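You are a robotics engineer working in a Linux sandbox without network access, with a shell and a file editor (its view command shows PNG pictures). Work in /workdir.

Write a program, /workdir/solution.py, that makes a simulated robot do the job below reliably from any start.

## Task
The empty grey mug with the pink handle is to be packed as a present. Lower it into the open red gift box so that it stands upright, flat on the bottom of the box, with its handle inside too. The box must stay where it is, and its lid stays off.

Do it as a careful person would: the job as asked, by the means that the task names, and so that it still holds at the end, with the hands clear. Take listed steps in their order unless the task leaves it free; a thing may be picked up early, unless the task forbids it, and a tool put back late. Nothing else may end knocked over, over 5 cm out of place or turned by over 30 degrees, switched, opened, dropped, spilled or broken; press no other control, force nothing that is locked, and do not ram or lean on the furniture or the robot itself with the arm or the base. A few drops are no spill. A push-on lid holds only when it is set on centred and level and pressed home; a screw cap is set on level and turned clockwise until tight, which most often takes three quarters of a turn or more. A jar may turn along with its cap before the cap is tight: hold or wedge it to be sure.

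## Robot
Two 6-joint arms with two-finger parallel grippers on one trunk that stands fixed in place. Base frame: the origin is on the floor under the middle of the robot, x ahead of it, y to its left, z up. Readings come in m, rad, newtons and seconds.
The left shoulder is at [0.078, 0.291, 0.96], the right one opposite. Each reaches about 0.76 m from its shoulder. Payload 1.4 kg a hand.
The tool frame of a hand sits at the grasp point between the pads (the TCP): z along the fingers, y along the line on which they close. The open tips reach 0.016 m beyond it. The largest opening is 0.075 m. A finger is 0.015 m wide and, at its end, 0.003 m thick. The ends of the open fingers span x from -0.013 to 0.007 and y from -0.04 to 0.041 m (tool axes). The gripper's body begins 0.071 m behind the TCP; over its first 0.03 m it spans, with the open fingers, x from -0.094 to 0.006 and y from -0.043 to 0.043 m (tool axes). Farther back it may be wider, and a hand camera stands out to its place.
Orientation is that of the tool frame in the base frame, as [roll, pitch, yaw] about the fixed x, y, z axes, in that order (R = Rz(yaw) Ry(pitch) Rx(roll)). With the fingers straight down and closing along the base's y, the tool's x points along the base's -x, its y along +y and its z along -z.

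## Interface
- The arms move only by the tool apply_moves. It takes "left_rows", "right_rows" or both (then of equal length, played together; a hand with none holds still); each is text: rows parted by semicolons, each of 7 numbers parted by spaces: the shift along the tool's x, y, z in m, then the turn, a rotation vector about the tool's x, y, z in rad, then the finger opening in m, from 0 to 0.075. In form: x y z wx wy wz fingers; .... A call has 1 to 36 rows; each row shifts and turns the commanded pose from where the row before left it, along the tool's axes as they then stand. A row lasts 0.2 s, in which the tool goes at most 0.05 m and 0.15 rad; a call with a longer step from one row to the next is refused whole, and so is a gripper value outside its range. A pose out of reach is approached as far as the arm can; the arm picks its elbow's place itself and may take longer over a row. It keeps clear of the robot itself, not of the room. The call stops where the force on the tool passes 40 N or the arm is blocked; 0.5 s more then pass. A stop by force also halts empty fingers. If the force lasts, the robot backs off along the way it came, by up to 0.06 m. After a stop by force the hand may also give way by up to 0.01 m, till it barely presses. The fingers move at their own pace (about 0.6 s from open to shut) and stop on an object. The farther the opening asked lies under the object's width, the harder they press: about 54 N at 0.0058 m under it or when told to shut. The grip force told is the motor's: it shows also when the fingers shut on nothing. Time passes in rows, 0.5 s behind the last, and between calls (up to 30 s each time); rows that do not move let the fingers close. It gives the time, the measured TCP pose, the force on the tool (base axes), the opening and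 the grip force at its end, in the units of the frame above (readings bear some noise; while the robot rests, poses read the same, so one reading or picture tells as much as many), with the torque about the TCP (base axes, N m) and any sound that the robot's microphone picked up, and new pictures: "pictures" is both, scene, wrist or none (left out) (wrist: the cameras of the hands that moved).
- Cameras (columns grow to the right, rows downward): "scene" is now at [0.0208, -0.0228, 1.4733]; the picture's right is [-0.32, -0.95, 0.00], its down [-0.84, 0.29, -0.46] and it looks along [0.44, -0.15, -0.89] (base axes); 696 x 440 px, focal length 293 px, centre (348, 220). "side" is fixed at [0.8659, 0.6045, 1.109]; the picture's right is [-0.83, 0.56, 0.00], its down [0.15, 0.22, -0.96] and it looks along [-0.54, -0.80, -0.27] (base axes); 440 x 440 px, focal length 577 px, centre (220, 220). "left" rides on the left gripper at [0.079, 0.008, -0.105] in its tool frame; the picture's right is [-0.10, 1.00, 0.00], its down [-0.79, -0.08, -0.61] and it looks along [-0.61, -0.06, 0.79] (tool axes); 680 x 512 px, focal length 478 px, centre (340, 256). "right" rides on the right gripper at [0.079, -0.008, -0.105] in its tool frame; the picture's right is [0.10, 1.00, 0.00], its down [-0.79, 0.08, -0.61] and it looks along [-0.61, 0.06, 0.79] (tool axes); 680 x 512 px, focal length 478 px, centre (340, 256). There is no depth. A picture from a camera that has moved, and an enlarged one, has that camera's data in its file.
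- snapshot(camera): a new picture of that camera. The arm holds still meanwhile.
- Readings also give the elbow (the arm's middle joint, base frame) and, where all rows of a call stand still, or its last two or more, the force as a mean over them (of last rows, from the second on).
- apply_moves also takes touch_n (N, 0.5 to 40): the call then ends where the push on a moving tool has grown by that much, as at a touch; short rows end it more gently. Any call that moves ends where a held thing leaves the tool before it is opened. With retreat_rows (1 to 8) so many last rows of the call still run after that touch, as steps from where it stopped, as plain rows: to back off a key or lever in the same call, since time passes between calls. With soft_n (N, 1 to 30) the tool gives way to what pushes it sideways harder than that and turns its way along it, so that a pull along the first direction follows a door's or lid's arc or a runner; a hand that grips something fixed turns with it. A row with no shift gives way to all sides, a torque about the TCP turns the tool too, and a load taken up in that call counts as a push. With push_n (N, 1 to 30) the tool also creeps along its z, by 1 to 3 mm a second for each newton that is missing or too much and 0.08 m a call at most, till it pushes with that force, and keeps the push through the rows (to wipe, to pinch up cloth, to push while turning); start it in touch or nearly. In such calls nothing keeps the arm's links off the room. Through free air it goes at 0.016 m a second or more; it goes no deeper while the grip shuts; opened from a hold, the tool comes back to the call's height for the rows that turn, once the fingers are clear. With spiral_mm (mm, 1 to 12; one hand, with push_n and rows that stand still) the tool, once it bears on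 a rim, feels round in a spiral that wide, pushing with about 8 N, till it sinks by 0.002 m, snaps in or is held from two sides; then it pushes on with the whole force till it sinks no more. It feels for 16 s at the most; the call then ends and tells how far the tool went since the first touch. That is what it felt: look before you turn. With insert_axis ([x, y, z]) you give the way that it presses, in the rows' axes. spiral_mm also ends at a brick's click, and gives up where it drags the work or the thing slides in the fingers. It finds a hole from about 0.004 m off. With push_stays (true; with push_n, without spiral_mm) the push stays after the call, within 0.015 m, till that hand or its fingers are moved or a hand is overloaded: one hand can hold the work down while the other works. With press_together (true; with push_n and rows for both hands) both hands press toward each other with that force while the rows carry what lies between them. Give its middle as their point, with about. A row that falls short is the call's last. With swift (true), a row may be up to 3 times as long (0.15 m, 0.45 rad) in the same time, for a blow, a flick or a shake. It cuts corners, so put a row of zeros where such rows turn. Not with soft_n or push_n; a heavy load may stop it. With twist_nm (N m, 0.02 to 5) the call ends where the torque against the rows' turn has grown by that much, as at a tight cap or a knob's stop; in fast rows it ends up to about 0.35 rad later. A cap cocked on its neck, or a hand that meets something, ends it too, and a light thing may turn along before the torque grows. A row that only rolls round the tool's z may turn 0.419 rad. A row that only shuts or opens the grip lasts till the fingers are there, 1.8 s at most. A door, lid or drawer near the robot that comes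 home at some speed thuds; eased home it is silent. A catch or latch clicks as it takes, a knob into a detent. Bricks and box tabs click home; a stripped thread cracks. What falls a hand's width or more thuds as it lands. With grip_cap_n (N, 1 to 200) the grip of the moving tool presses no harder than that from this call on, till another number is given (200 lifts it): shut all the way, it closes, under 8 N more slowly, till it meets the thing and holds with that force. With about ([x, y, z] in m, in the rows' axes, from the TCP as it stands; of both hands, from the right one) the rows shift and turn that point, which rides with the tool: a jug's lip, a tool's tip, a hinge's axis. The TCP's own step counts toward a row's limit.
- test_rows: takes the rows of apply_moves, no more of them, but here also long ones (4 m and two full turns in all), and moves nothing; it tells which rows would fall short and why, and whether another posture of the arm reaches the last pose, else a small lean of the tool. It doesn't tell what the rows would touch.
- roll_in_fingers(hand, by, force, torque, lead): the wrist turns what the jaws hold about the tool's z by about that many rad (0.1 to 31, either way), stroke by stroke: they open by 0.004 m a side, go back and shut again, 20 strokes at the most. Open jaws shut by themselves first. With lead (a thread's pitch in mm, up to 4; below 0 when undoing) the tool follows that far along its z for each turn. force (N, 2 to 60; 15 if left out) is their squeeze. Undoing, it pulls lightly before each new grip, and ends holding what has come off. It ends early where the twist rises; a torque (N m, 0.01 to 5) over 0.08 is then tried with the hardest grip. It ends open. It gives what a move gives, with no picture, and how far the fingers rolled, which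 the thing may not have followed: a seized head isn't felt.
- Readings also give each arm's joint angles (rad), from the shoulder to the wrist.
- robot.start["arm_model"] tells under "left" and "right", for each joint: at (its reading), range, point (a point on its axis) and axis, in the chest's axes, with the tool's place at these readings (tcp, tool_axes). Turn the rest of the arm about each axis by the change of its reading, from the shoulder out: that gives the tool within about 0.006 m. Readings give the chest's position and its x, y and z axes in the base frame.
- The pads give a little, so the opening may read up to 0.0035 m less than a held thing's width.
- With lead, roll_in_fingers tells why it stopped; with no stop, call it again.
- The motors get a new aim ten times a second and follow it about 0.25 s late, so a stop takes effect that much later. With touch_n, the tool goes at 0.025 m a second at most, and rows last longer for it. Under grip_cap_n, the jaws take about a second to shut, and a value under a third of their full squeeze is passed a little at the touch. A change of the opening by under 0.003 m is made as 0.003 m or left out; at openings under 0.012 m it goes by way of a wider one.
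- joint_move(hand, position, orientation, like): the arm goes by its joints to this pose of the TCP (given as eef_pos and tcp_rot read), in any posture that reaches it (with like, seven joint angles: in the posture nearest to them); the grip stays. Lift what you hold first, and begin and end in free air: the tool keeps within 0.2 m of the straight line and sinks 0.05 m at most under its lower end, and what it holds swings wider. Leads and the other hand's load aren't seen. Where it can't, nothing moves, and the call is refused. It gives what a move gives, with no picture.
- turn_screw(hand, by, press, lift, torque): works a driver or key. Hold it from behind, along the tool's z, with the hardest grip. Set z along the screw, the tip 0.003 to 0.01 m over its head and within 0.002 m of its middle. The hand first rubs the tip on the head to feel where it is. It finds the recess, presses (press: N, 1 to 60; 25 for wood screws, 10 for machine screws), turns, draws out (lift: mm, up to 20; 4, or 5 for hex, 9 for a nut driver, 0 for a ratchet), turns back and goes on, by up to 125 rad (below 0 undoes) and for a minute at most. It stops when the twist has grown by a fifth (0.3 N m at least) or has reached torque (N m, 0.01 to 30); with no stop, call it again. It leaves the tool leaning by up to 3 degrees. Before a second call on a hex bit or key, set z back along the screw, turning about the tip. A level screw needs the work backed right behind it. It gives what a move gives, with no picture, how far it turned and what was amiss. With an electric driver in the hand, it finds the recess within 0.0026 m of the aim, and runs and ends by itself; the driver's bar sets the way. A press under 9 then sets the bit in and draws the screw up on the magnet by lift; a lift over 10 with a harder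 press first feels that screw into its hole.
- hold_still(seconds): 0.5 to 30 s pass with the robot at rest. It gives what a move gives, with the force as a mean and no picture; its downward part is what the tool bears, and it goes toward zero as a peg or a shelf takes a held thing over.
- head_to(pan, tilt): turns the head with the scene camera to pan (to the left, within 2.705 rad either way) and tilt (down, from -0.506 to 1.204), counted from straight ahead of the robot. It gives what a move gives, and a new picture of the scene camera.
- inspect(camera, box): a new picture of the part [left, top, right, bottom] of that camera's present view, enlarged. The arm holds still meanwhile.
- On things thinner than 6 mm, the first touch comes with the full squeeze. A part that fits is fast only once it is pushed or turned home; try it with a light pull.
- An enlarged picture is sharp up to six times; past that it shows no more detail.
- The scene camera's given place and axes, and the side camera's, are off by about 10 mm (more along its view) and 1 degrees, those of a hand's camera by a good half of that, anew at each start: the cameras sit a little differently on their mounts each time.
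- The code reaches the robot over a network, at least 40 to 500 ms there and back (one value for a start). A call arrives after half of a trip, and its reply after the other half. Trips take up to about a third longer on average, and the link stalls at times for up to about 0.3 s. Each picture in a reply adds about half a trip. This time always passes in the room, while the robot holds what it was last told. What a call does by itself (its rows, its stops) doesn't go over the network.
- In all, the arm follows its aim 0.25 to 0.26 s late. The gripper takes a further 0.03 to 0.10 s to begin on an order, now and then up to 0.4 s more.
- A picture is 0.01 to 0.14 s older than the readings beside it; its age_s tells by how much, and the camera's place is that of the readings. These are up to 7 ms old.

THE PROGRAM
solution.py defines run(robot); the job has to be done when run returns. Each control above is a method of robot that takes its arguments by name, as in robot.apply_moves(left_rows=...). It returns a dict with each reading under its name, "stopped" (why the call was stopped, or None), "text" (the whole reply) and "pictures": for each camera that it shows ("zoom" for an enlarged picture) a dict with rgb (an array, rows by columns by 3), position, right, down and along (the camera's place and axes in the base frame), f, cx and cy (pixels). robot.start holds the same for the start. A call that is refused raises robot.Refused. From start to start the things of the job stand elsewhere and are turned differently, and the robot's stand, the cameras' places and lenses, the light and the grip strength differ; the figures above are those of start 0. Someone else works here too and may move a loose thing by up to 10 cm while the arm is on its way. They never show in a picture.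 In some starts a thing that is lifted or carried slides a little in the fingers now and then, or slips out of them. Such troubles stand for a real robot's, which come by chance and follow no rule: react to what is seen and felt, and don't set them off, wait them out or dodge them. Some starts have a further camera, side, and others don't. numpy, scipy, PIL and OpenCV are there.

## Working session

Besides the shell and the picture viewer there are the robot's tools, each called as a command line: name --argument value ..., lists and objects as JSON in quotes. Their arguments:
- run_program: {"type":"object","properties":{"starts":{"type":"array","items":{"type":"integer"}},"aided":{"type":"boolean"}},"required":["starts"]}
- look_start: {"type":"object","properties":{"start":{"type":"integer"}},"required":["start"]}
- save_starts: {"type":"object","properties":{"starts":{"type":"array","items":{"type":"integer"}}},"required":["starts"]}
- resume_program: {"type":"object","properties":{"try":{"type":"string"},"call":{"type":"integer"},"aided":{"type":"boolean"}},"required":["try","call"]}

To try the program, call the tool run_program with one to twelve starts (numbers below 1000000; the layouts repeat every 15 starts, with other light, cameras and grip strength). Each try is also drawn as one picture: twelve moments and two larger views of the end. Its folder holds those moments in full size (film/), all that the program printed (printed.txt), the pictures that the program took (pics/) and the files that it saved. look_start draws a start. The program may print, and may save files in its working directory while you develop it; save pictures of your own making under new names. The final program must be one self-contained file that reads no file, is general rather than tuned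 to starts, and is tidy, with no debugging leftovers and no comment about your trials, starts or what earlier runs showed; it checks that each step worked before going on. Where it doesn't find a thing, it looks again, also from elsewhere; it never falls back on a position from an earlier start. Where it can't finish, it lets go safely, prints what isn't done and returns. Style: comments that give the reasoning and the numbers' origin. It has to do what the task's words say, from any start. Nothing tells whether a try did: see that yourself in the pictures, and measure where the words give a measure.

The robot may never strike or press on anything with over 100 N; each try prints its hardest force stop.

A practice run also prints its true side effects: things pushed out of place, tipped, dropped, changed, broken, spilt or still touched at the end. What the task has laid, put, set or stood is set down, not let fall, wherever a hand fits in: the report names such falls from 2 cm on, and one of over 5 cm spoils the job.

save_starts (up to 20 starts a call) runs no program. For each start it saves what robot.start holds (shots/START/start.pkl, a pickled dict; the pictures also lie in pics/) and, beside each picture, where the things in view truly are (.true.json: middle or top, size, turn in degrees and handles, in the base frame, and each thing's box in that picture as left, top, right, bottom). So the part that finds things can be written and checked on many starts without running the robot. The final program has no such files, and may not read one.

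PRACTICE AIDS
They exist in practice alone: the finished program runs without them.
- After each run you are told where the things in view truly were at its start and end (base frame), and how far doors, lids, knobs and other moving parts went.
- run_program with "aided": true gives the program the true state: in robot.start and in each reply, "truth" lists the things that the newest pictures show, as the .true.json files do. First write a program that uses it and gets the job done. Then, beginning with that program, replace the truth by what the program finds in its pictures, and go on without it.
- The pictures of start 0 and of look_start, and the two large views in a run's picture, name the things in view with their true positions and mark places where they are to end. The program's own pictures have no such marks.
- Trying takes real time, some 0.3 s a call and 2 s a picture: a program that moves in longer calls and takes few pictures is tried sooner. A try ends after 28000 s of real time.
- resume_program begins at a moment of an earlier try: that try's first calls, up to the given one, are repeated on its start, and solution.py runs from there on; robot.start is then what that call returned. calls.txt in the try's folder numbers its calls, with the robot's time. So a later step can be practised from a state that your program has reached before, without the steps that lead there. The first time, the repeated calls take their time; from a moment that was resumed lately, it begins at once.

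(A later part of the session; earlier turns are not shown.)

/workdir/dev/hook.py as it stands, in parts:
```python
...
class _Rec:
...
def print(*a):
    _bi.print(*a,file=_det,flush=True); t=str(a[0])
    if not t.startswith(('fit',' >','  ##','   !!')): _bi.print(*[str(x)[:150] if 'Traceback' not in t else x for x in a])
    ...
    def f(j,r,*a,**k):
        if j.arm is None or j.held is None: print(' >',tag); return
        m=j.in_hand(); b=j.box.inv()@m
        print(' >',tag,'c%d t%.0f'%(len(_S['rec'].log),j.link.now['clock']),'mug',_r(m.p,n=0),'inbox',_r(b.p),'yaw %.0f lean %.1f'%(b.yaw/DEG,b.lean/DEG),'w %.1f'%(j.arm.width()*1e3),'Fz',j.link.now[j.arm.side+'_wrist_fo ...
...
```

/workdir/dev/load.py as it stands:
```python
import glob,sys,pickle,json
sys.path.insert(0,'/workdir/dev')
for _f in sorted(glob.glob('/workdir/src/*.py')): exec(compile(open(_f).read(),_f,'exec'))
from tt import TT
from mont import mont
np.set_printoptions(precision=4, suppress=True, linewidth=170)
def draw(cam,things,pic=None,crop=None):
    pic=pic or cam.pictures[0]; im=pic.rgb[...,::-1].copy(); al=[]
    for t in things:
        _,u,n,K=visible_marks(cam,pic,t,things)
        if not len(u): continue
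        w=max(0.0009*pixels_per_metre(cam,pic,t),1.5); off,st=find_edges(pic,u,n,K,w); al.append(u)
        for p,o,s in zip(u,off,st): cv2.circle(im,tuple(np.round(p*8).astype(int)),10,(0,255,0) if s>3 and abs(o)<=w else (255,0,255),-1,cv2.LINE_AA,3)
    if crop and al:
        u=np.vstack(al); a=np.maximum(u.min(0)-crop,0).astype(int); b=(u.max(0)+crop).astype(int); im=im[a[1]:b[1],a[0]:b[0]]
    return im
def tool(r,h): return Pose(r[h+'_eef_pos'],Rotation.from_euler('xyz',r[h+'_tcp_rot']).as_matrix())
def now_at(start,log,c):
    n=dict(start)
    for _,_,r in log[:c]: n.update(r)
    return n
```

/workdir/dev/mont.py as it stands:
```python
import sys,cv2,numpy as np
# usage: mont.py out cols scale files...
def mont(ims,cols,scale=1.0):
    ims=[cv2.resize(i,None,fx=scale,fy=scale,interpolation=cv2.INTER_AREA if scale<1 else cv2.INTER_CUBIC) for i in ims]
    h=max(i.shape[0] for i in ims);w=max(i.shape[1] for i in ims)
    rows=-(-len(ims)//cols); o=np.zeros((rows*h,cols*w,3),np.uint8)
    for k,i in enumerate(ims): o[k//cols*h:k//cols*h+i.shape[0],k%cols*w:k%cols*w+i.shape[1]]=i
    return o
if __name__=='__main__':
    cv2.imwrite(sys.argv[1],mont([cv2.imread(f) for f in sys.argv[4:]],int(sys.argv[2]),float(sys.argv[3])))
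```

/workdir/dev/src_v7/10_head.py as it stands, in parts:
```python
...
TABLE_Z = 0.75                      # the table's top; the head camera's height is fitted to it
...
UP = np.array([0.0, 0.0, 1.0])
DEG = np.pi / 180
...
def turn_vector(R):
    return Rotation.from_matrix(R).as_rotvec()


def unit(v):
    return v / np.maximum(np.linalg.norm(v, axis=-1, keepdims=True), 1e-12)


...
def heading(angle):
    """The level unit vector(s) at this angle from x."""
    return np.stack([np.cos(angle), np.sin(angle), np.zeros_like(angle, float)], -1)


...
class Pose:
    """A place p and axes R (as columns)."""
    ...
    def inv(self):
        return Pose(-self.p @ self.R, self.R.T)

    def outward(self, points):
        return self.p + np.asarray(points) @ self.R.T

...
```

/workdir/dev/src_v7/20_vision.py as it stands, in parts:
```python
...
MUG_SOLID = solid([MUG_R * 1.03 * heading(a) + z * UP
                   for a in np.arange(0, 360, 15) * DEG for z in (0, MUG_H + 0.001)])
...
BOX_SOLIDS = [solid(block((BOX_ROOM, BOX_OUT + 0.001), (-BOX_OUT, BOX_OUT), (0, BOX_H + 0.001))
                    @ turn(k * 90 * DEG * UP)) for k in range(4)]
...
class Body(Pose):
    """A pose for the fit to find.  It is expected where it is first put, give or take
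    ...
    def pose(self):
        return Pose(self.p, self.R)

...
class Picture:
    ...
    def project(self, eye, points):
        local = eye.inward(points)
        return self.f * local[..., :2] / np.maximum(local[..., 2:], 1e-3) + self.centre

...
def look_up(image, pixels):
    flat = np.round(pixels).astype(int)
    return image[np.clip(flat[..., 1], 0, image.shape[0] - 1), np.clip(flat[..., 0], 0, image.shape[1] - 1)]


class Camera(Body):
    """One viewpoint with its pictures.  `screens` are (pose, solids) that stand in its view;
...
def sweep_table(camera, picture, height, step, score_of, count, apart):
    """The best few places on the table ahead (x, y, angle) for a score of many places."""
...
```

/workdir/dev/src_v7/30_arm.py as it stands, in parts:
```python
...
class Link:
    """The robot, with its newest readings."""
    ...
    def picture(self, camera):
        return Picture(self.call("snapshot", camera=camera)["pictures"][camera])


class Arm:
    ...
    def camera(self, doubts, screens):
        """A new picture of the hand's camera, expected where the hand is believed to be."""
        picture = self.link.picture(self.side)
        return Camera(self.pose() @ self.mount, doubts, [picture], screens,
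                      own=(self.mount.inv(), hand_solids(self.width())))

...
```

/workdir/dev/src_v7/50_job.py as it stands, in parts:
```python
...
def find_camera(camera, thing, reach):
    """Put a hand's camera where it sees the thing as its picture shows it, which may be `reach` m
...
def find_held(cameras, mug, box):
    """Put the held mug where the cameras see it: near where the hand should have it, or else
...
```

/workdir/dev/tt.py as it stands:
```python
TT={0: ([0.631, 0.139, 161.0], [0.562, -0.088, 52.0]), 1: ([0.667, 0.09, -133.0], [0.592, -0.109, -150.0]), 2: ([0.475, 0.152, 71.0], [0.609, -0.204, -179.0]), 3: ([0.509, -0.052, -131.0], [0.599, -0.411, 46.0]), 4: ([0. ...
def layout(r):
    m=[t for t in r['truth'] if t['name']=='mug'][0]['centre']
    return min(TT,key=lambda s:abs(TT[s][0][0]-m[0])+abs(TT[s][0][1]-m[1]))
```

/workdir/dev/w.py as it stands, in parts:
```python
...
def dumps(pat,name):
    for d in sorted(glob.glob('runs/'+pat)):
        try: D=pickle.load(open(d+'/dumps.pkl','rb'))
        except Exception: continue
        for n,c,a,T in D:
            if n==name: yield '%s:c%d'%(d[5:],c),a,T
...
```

```bash
cd /workdir && grep -v '^fit' runs/030_start87/detail.txt | cut -c1-210 | head -12; python3 dev/su.py '030*' | cut -c1-220; cat dev/kick.py | head -30
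```

```text
 > survey packed False ('mug', [0.611, 0.026, 0.8], 42.0, 0, 0.75)
 > plan cost 5.4 right side 1 tilt 52 swing 4 handle 30 play 13.3
 > approach c13 t20 mug [586.0, -41.0, 791.0] inbox [-26.3, 134.9, 42.0] yaw 65 lean 3.8 w 45.1 Fz -0.5 spare 67 TRUE mug [611.0, 26.0] y42 tilt 0 foot 0 box [617.0, -163.0] y1 clear -183
 > rise at [15.0, -30.0] to box 177 -> 146 gap 71/106 room 84/63 spare 29 -> gap 41/77 room 99/81 spare 30
 > take c19 t29 mug [593.0, -0.0, 751.0] inbox [-18.7, 175.8, 1.3] yaw 62 lean 0.0 w 8.0 Fz 2.2 spare 67 TRUE mug [610.0, 26.0] y41 tilt 0 foot 0 box [617.0, -163.0] y1 clear -182
 > lift c20 t31 mug [589.0, -2.0, 758.0] inbox [-23.2, 174.1, 8.6] yaw 62 lean 1.1 w 8.0 Fz -5.4 spare 65 TRUE mug [606.0, 24.0] y42 tilt 1 foot 2 box [617.0, -163.0] y1 clear -181
 > carry c22 t34 mug [607.0, -27.0, 778.0] inbox [-5.5, 148.7, 29.1] yaw 59 lean 0.5 w 8.0 Fz -4.2 spare 62 off [-1.3, 3.2, 2.8] TRUE mug [625.0, -1.0] y39 tilt 2 foot 23 box [617.0, -163.0] y1 clear -154
   !! 23 apply_moves stopped in row 4 (right hand): the held thing left the tool; the commanded pose is now the measured one ['stopped in row 4 (right hand): the held thing left the tool; the commanded pose is 
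  ## carry trouble: the right arm was stopped (stopped in row 4 (right hand): the held thing left the tool; the commanded pose is now the measured one)
Starting over: the right arm was stopped (stopped in row 4 (right hand): the held thing left the tool; the commanded pose is now the measured one).
  ## survey trouble: I can't find the mug standing upright
Starting over: I can't find the mug standing upright.
030_start77 boxmove 1@c67 yaw 0 | maxtilt 4 | first watch tilt 4 foot 132 | inside clear [12, 10] tilt [0, 2] | watches 5 minshare 0.85 w ['8.0'] ['7.8'] spare 43
030_start78 boxmove 1@c67 yaw 0 | maxtilt 2 | first watch tilt 2 foot 138 | inside clear [12, 11] tilt [0, 0] | watches 5 minshare 0.86 w ['8.0'] ['8.0'] spare 41
030_start79 boxmove 1@c95 yaw 0 | maxtilt 3 | first watch tilt 3 foot 149 | inside clear [11, 12] tilt [0, 1] | watches 5 minshare 0.90 w ['8.1', '7.7'] ['7.4'] spare 37
030_start80 boxmove 1@c58 yaw 0 | maxtilt 4 | first watch tilt 4 foot 126 | inside clear [11, 11] tilt [1, 2] | watches 5 minshare 0.82 w ['8.6'] ['8.4'] spare 28
030_start81 boxmove 1@c97 yaw 0 | maxtilt 5 | first watch tilt 2 foot 123 | inside clear [11, 11] tilt [1, 0] | watches 5 minshare 0.86 w ['6.7', '7.7'] ['7.2'] spare 38
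030_start82 boxmove 1@c62 yaw 0 | maxtilt 4 | first watch tilt 4 foot 129 | inside clear [11, 11] tilt [1, 1] | watches 5 minshare 0.75 w ['9.2'] ['8.8'] spare 34
030_start83 boxmove 1@c64 yaw 0 | maxtilt 2 | first watch tilt 1 foot 144 | inside clear [12, 12, 10] tilt [0, 0, 0] | watches 5 minshare 0.90 w ['7.5'] ['7.4'] spare 29
030_start84 boxmove 1@c71 yaw 0 | maxtilt 8 | first watch tilt 8 foot 126 | inside clear [12, 11, 11] tilt [0, 0, 0] | watches 5 minshare 0.87 w ['8.5'] ['7.1'] spare 41
030_start85 boxmove 1@c113 yaw 0 | maxtilt 3 | first watch tilt 3 foot 146 | inside clear [9, 11] tilt [1, 0] | watches 5 minshare 0.90 w ['6.3', '8.5'] ['8.1'] spare 19
030_start86 boxmove 1@c59 yaw 0 | maxtilt 3 | first watch tilt 3 foot 144 | inside clear [10, 11] tilt [1, 1] | watches 5 minshare 0.87 w ['7.0'] ['7.0'] spare 11
030_start87 boxmove 0@c0 yaw 0 | maxtilt 89 | first watch tilt 0 foot 0 | inside clear [] tilt [] | watches 0 minshare 0.00 w ['8.0'] [] spare 29
030_start88 boxmove 1@c52 yaw 0 | maxtilt 6 | first watch tilt 6 foot 129 | inside clear [13, 12] tilt [0, 0] | watches 5 minshare 0.91 w ['8.4'] ['6.8'] spare 37
exec(open('dev/load.py').read())
def T(r,name):
    for t in r.get('truth') or []:
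        if t['name']==name and 'centre' in t: return t
def axis(t): return np.array(t['centre'])-.0192*heading((t['yaw']+3)*DEG)
for d in sorted(glob.glob('runs/'+sys.argv[1])):
    try: start,log=pickle.load(open(d+'/log.pkl','rb'))
    except Exception: continue
    g=None
    for c,(n,k,r) in enumerate(log):
        if n!='apply_moves': continue
        h='left' if 'left_rows' in k else 'right'
        o=float(k[h+'_rows'].split(';')[0].split()[6])
        if o==0 and g is None: g=dict(h=h,p=np.array(r[h+'_eef_pos']),m=T(r,'mug'),R=Rotation.from_euler('xyz',r[h+'_tcp_rot']).as_matrix()); continue
        if g and h==g['h']:
            if r['stopped'] and 'left the tool' in r['stopped']:
                m2=[T(x[2],'mug') for x in log[c+1:c+6] if T(x[2],'mug')]
                if m2 and g['m']:
                    p=np.array(r[h+'_eef_pos']); a=axis(g['m']); y=g['R'][:,1]*(1,1,0); rad=unit(y*np.sign(y@(g['p']-a))); fw=unit(g['R'][:,2]*(1,1,0))
                    dv=axis(m2[-1])-a-(p-g['p'])
                    print('%-12s up %3.0f  toward pinch %4.0f  forward %4.0f  dyaw %4.0f tilt %s handtilt %.0f'%(d[5:],(p-g['p'])[2]*1e3,dv@rad*1e3,dv@fw*1e3,wrap((m2[-1]['yaw']-g['m']['yaw'])*DEG)/DEG,m2[-1]['tilt'],np.arccos(-g['R'][2,2])/DEG))
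                g=None
            elif o>0: g=None
```

View /workdir/runs/030_start87/film.png

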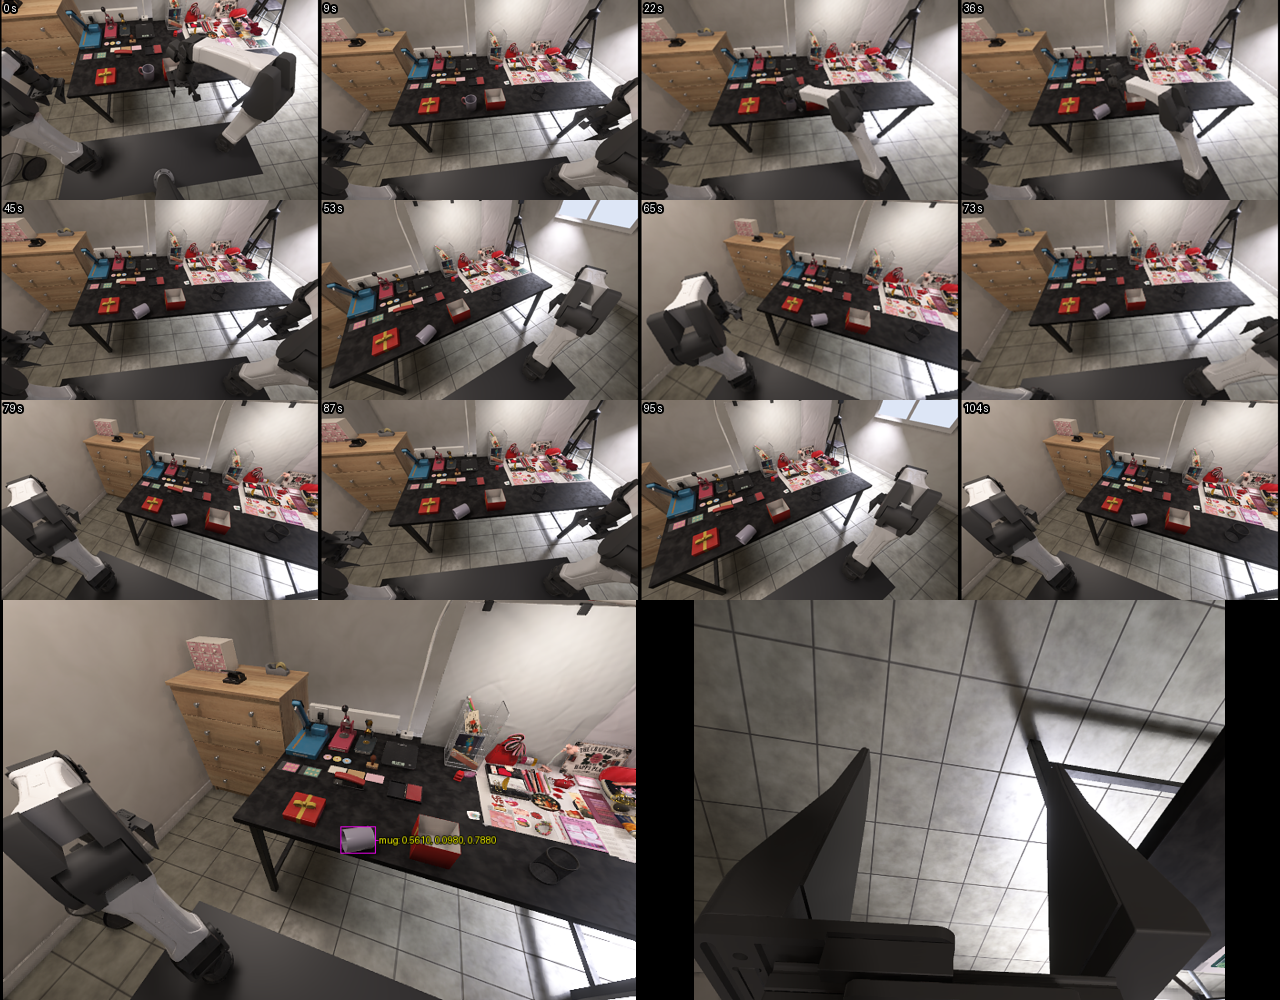

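```bash
cd /workdir && python3 - <<'E'
exec(open('dev/load.py').read())
ims=[]
for d in ('014_start59','026_start210','030_start87','020_start211','019_start69'):
    fs=sorted(glob.glob('runs/%s/pics/*_scene.png'%d)); zs=sorted(glob.glob('runs/%s/pics/*_zoom.png'%d))
    print(d,[f.split('/')[-1][:3] for f in fs][:8])
    try:
        start,log=pickle.load(open('runs/%s/log.pkl'%d,'rb'))
        for c,(n,k,r) in enumerate(log):
            if n=='head_to':
                t=[t for t in r['truth'] if t['name']=='mug']
                if t and t[0]['tilt']>40:
                    print(c+1,t[0]); b=t[0]['box'] if 'box' in t[0] else None
                    im=r['pictures']['scene']['rgb'][...,::-1]; P=Picture(r['pictures']['scene']); u=P.project(P.told,np.array(t[0]['centre'])).astype(int)
                    ims.append(cv2.resize(im[max(u[1]-45,0):u[1]+45,u[0]-70:u[0]+70],None,fx=4,fy=4,interpolation=cv2.INTER_CUBIC)); break
    except FileNotFoundError: pass
cv2.imwrite('/tmp/m.png',np.vstack([np.hstack(ims[:2]),np.hstack(ims[2:4])]))
m=start['arm_model']['right']; print(np.round(m['range'],2).tolist(),np.round(m['at'],2),np.round(m['axis'],2).tolist()); print(np.round(m['point'],3).tolist(),m['tcp'])
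print(np.round(start['arm_model']['left']['range'],2).tolist())
E
```

```text
014_start59 ['000', '006', '056', '070', '095', '104', '111', '120']
78 {'name': 'mug', 'centre': [0.66, -0.077, 0.776], 'size': [0.119, 0.08, 0.1], 'yaw': 26.0, 'tilt': 89, 'foot_top_z': [0.704, 0.848]}
026_start210 ['036', '059', '102', '124', '133', '140', '149', '158']
76 {'name': 'mug', 'centre': [0.603, 0.199, 0.776], 'size': [0.119, 0.08, 0.1], 'yaw': -164.0, 'tilt': 89, 'foot_top_z': [0.704, 0.848]}
030_start87 ['000', '006', '033', '043', '050', '060', '070', '077']
27 {'name': 'mug', 'centre': [0.561, 0.098, 0.788], 'size': [0.119, 0.08, 0.1], 'yaw': 31.0, 'tilt': 89, 'foot_top_z': [0.739, 0.836]}
020_start211 ['000', '004', '047', '110', '134', '143', '150', '159']
019_start69 ['000', '006', '034', '060', '070', '077', '088', '098']
49 {'name': 'mug', 'centre': [0.575, -0.184, 0.791], 'size': [0.119, 0.08, 0.1], 'yaw': 140.0, 'tilt': 89, 'foot_top_z': [0.743, 0.839]}
[[-2.58, 3.02], [-1.54, 2.06], [0.0, 0.0], [0.03, 3.05], [-1.54, 1.54], [0.03, 3.11], [-2.06, 2.06]] [0.3  0.26 0.   1.69 1.19 1.56 0.3 ] [[0.0, 0.0, 1.0], [-0.29, 0.96, 0.0], [0.0, 0.0, 0.0], [-0.29, 0.96, 0.0], [-0.29, 0.96, 0.0], [-0.96, -0.29, -0.01], [0.0, 0.01, -1.0]]
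[[0.06, -0.3, -0.041], [0.079, -0.294, 0.0], [0.079, -0.294, 0.0], [0.144, -0.274, 0.255], [0.383, -0.201, 0.221], [0.421, -0.19, 0.147], [0.384, -0.201, 0.112]] [0.3403, -0.1997, -0.0194]
[[-2.58, 3.02], [-1.54, 2.06], [0.0, 0.0], [0.03, 3.05], [-1.54, 1.54], [0.03, 3.11], [-2.06, 2.06]]
```

View /tmp/m.png

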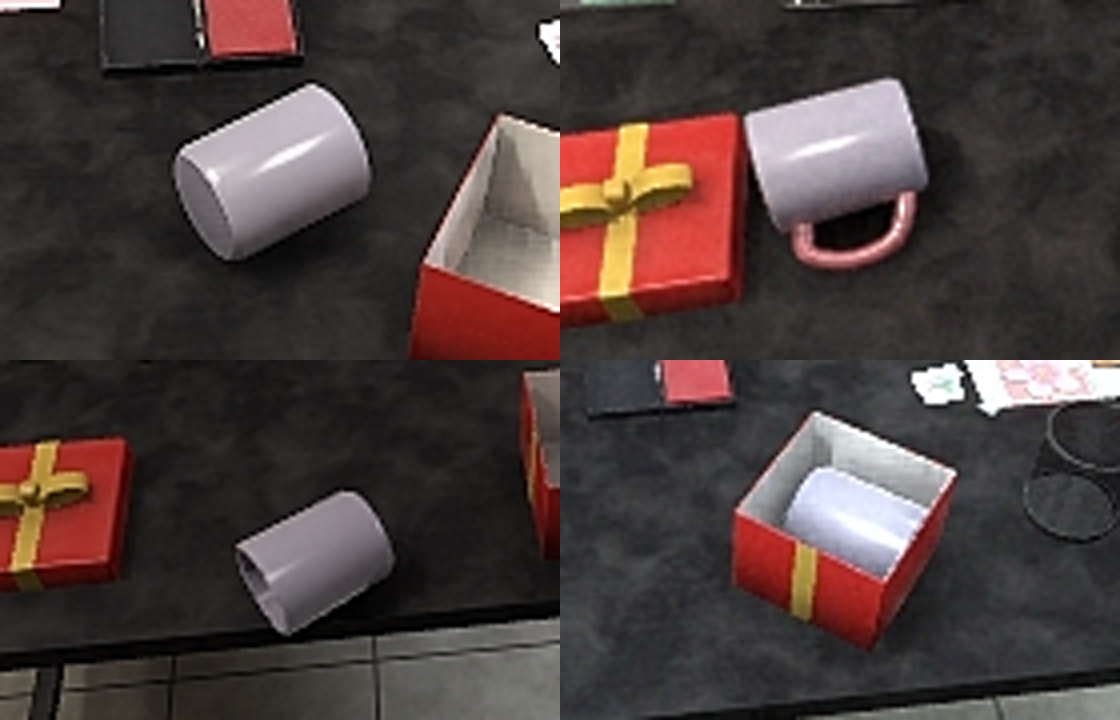

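```bash
cd /workdir && cat dev/sv.py; ls runs/030_start87/pics | sed -n '27,50p' | grep png | tr '\n' ' '; ls runs/026_start210/pics | grep png | tr '\n' ' '| cut -c250-600;  ls runs/020_start211/pics | grep png | tr '\n' ' '| cut -c330-700; ls runs/014_start59/pics | grep png | tr '\n' ' '| cut -c330-700
```

```text
exec(open('dev/load.py').read())
from PIL import Image
def pics_by_call(d,log):
    fs=sorted(f for f in glob.glob(d+'/pics/*.png') if not f.split('/')[-1].startswith('000'))
    out={}; i=0
    for c,(n,k,r) in enumerate(log):
        if n in('snapshot','inspect','head_to') and i<len(fs):
            want={'snapshot':k.get('camera'),'inspect':'zoom','head_to':'scene'}[n]
            assert fs[i].endswith(want+'.png'),(d,c,fs[i],want)
            out[c]=fs[i]; i+=1
    return out
def data(f):
    j=json.load(open(f[:-4]+'.json')); j['rgb']=np.array(Image.open(f).convert('RGB')); return j
class Fake:
    class Refused(Exception): pass
    def __init__(s,start,log,c,pics): s.start=now_at(start,log,c+1); s.start['arm_model']=start['arm_model']; s.log,s.c,s.pics=log,c,pics; s.start['chest position']=start['chest position']
    def inspect(s,**k):
        if s.log[s.c+1][0]=='inspect': s.c+=1
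        return dict(s.log[s.c][2],pictures={'zoom':data(s.pics[s.c])})
def surveys(pat):
    for d in sorted(glob.glob('runs/'+pat)):
        try: start,log=pickle.load(open(d+'/log.pkl','rb')); pics=pics_by_call(d,log)
        except Exception as e: print(d,repr(e)[:80]); continue
        for c,(n,k,r) in enumerate(log):
            if n=='head_to' and c in pics and c+1<len(log) and log[c+1][0]=='inspect':
                j=Job(Fake(start,log,c,pics)); j.wide=Picture(data(pics[c])); j.eye=j.wide.told
                yield '%s:c%d'%(d[5:],c+1),j,{t['name']:t for t in r.get('truth',[]) if 'centre' in t}
if __name__=='__main__':
    S=[]; H=handle_yaw
    def handle_yaw(cams,mug,others=()):
        S.append((tag,cams,mug.pose(),[o.pose() for o in others],T.get('mug'))); return H(cams,mug,others)
    for tag,j,T in surveys(sys.argv[1]):
        try:
            b,bp=j.find_box()
            if b: j.find_mug(b,bp)
        except Exception as e: print(tag,repr(e))
    pickle.dump([(t,[(c.p,c.R,dict(rgb=c.pictures[0].rgb,f=c.pictures[0].f,cx=c.pictures[0].centre[0]+.5,cy=c.pictures[0].centre[1]+.5,position=c.p,right=c.R[:,0],down=c.R[:,1],along=c.R[:,2]),[(q.p,q.R,s) for q,s in c.screens]) for c in cams],(m.p,m.R),[(o.p,o.R) for o in os],T) for t,cams,m,os,T in S],open('/tmp/handles.pkl','wb')); print(len(S))
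033_scene.png 034_zoom.png 035_zoom.png 036_zoom.png 037_zoom.png 038_zoom.png 039_zoom.png 043_scene.png 044_zoom.png 045_zoom.png 046_zoom.png 047_zoom.png g 105_zoom.png 107_zoom.png 108_left.png 111_left.png 124_scene.png 125_zoom.png 126_zoom.png 127_zoom.png 128_zoom.png 129_zoom.png 130_zoom.png 133_scene.png 134_zoom.png 135_zoom.png 136_zoom.png 137_zoom.png 138_zoom.png 139_zoom.png 140_scene.png 141_zoom.png 142_zoom.png 143_zoom.png 144_zoom.png 145_zoom.png 146_zoom.png 149_scene.png 150_zoo
png 114_zoom.png 117_zoom.png 118_left.png 120_left.png 134_scene.png 135_zoom.png 136_zoom.png 137_zoom.png 138_zoom.png 139_zoom.png 140_zoom.png 143_scene.png 144_zoom.png 145_zoom.png 146_zoom.png 147_zoom.png 148_zoom.png 149_zoom.png 150_scene.png 151_zoom.png 152_zoom.png 153_zoom.png 154_zoom.png 155_zoom.png 156_zoom.png 159_scene.png 160_zoom.png 161_zoom.png
png 077_right.png 079_right.png 095_scene.png 096_zoom.png 097_zoom.png 098_zoom.png 099_zoom.png 100_zoom.png 101_zoom.png 104_scene.png 105_zoom.png 106_zoom.png 107_zoom.png 108_zoom.png 109_zoom.png 110_zoom.png 111_scene.png 112_zoom.png 113_zoom.png 114_zoom.png 115_zoom.png 116_zoom.png 117_zoom.png 120_scene.png 121_zoom.png 122_zoom.png 123_zoom.png 124_zoom.p
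```

```bash
cd /workdir/runs && python3 ../dev/mont.py /tmp/m.png 4 0.5 030_start87/pics/03[56]_zoom.png 026_start210/pics/12[67]_zoom.png 020_start211/pics/13[67]_zoom.png 014_start59/pics/09[78]_zoom.png
```

```text
(no output)
```

View /tmp/m.png

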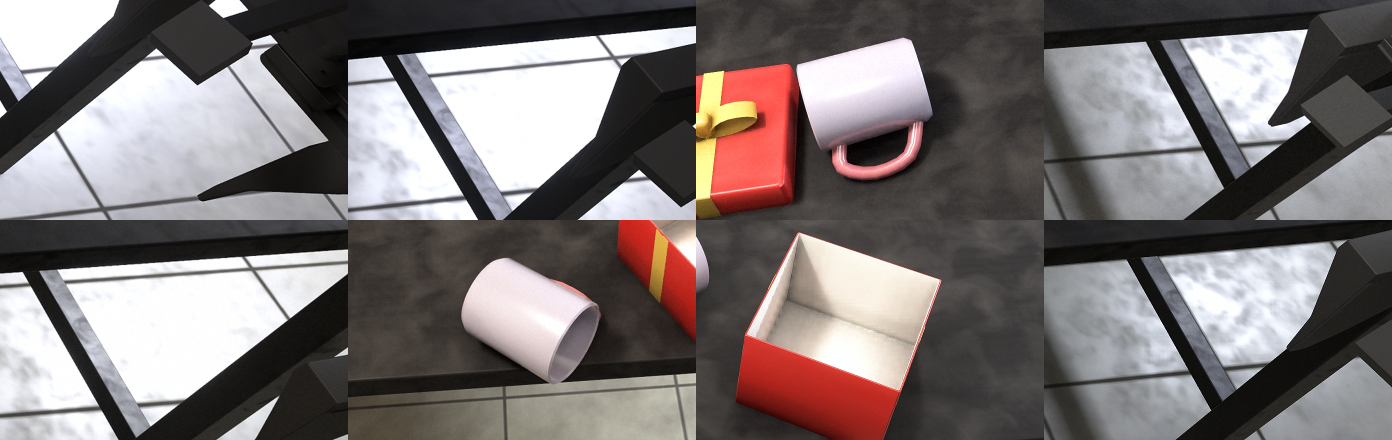

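```bash
cd /workdir && cat > dev/gs.py <<'E'
__name__='x'
exec(open('dev/sv.py').read())
def blob_guesses(camera, picture, height, RI=0.033, RO=0.072):
    r, g, b = cv2.split(cv2.GaussianBlur(picture.rgb.astype(np.float32), (0, 0), 0.7) + 8)
    grey = (np.maximum(np.maximum(r, g), b) < 1.45 * np.minimum(np.minimum(r, g), b)).astype(np.float32)
    shade = np.log(b)
    def score_of(places):
        middles = places + 0.045 * UP
        sight = unit(middles - camera.p)
        across = unit(np.cross(sight, UP))
        angles = np.arange(24)[:, None, None] * 15 * DEG
        out = np.cos(angles) * across + np.sin(angles) * np.cross(sight, across)
        core, inner, outer = (picture.project(camera, middles + radius * out) for radius in (0.016, RI, RO))
        contrast = np.clip((look_up(shade, inner) - look_up(shade, outer)) / 0.4, -0.5, 1)
        score = (contrast * look_up(grey, inner)).mean(0) * look_up(grey, core).mean(0)
        return score - 0.2, np.zeros(len(places))
    return [pose for pose, _ in sweep_table(camera, picture, height, 0.005, score_of, 5, 0.04)]
res={'old':[], 'new':[]}
for d in sorted(glob.glob('runs/0[123]*')):
    try: start,log=pickle.load(open(d+'/log.pkl','rb'))
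    except Exception: continue
    k=0
    for n,_,r in log:
        if n!='head_to': continue
        T={t['name']:t for t in r.get('truth') or [] if 'centre' in t}
        if 'mug' not in T or abs(T['mug']['centre'][2]-0.804)<.0015 or k>=(1 if T['mug']['tilt']<40 else 4): continue
        k+=1; m=T['mug']; P=Picture(r['pictures']['scene']); c=np.array(m['centre']); c=c-(0.019*heading(m['yaw']*DEG))
        o=[]
        for name,f in (('old',mug_guesses),('new',blob_guesses)):
            G=f(P.told,P,TABLE_Z); ds=[np.linalg.norm((g.p-c)[:2]) for g in G]
            i=next((i for i,x in enumerate(ds) if x<.055),9); res[name].append((i,ds[i] if i<9 else 0,m['tilt']>40)); o.append(i)
        if m['tilt']>40 or o[1]>2: print(d,m['tilt'],o)
for k,v in res.items():
    v=np.array(v); u=v[v[:,2]==0]; print(k,len(u),np.bincount(u[:,0].astype(int)),np.round(np.percentile(u[:,1],[50,90,100])*1e3))
E
timeout 560 python3 dev/gs.py
```

```text
runs/011_start20 0 [0, 9]
runs/012_start37 66 [9, 9]
runs/012_start37 66 [9, 9]
runs/012_start37 66 [9, 9]
runs/014_start59 89 [2, 0]
runs/014_start59 89 [9, 0]
runs/014_start59 89 [1, 0]
runs/014_start61 0 [0, 9]
runs/019_start69 89 [1, 0]
runs/019_start69 89 [3, 0]
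runs/019_start69 89 [0, 0]
runs/019_start71 0 [0, 9]
runs/026_start210 89 [0, 0]
runs/026_start210 89 [0, 0]
runs/026_start210 89 [0, 0]
runs/030_start87 89 [3, 0]
runs/030_start87 89 [3, 0]
runs/030_start87 89 [1, 0]
old 88 [88] [14. 25. 46.]
new 88 [80  5  0  0  0  0  0  0  0  3] [28. 45. 54.]
```

```bash
cd /workdir && cat > dev/em.py <<'E'
exec(open('dev/load.py').read())
def de(x):
    if x[0]=='cam':
        c=Camera(Pose(x[1],x[2]),x[3],[Picture(p) for p in x[4]],[(Pose(p,R),s) for p,R,s in x[5]],(Pose(x[6][0],x[6][1]),x[6][2]) if x[6] else ()); c.pivot=x[7]; return c
    if x[0]=='body':
        m=globals()[x[4]]; return Body(Pose(x[1],x[2]),x[3],m,{'mug_marks':[MUG_SOLID],'box_marks':BOX_SOLIDS}.get(x[4],()))
    if x[0]=='pose': return Pose(x[1],x[2])
    if x[0]=='list': return [de(y) for y in x[1]]
    return x[1]
class FR:
    def __init__(s,st): s.start=st
if __name__=='__main__':
  R=[]
  for d in sorted(glob.glob('runs/'+sys.argv[1])):
    try: start,log=pickle.load(open(d+'/log.pkl','rb')); D=pickle.load(open(d+'/dumps.pkl','rb'))
    except Exception: continue
    i=next((i for i,x in enumerate(D) if x[0]=='find_held'),None)
    if i is None: continue
    j=max(j for j in range(i) if D[j][0]=='find_camera' and D[j][2][1][4]=='body_marks')
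    h=log[D[j][1]-1][1]['camera']; arm=Arm(Link(FR(start)),h)
    cam,mug,reach=[de(x) for x in D[j][2]]; mount=cam.own[0].inv(); find_camera(cam,mug,reach)
    r0=tool(now_at(start,log,D[j][1]),h); t0=cam.pose()@mount.inv(); err=r0.inv()@t0
    cams,m,box=[de(x) for x in D[i][2]]; r1=tool(now_at(start,log,D[i][1]),h); held=(r1@err).inv()@m.pose(); find_held(cams,m,box)
    seen=m.outward(held.inv().p)
    A=(r1@err).p; B=r1.p+t0.p-r0.p
    C=r1.outward(arm.cross)+t0.outward(arm.cross)-r0.outward(arm.cross)-r1.R@err.R@arm.cross
    R.append([np.linalg.norm(x-seen)*1e3 for x in (A,B,C)]+[np.linalg.norm(turn_vector(r1.R@r0.R.T))/DEG,np.linalg.norm(err.p)*1e3])
  R=np.array(R); print(len(R),R.mean(0),R.max(0)); print(np.round(R[R[:,3]>35]))
E
timeout 560 python3 dev/em.py '0[13][0349]_*'
```

```text
45 [ 7.1858  6.5487  6.348  23.0357 16.8604] [18.6835 11.7647 11.629  72.9944 37.5387]
[[ 8.  5.  4. 67.  6.]
 [ 3.  6.  8. 47.  8.]
 [14.  9.  3. 65. 14.]
 [ 9.  5.  6. 46. 10.]
 [19.  8. 12. 65. 17.]
 [10.  9.  9. 46. 18.]
 [12.  5.  6. 45. 20.]
 [13.  6.  6. 65.  7.]
 [ 5. 12.  4. 42. 16.]
 [ 1.  4.  6. 43.  7.]
 [14.  6.  6. 73.  8.]
 [ 5. 10.  3. 43. 17.]]
```

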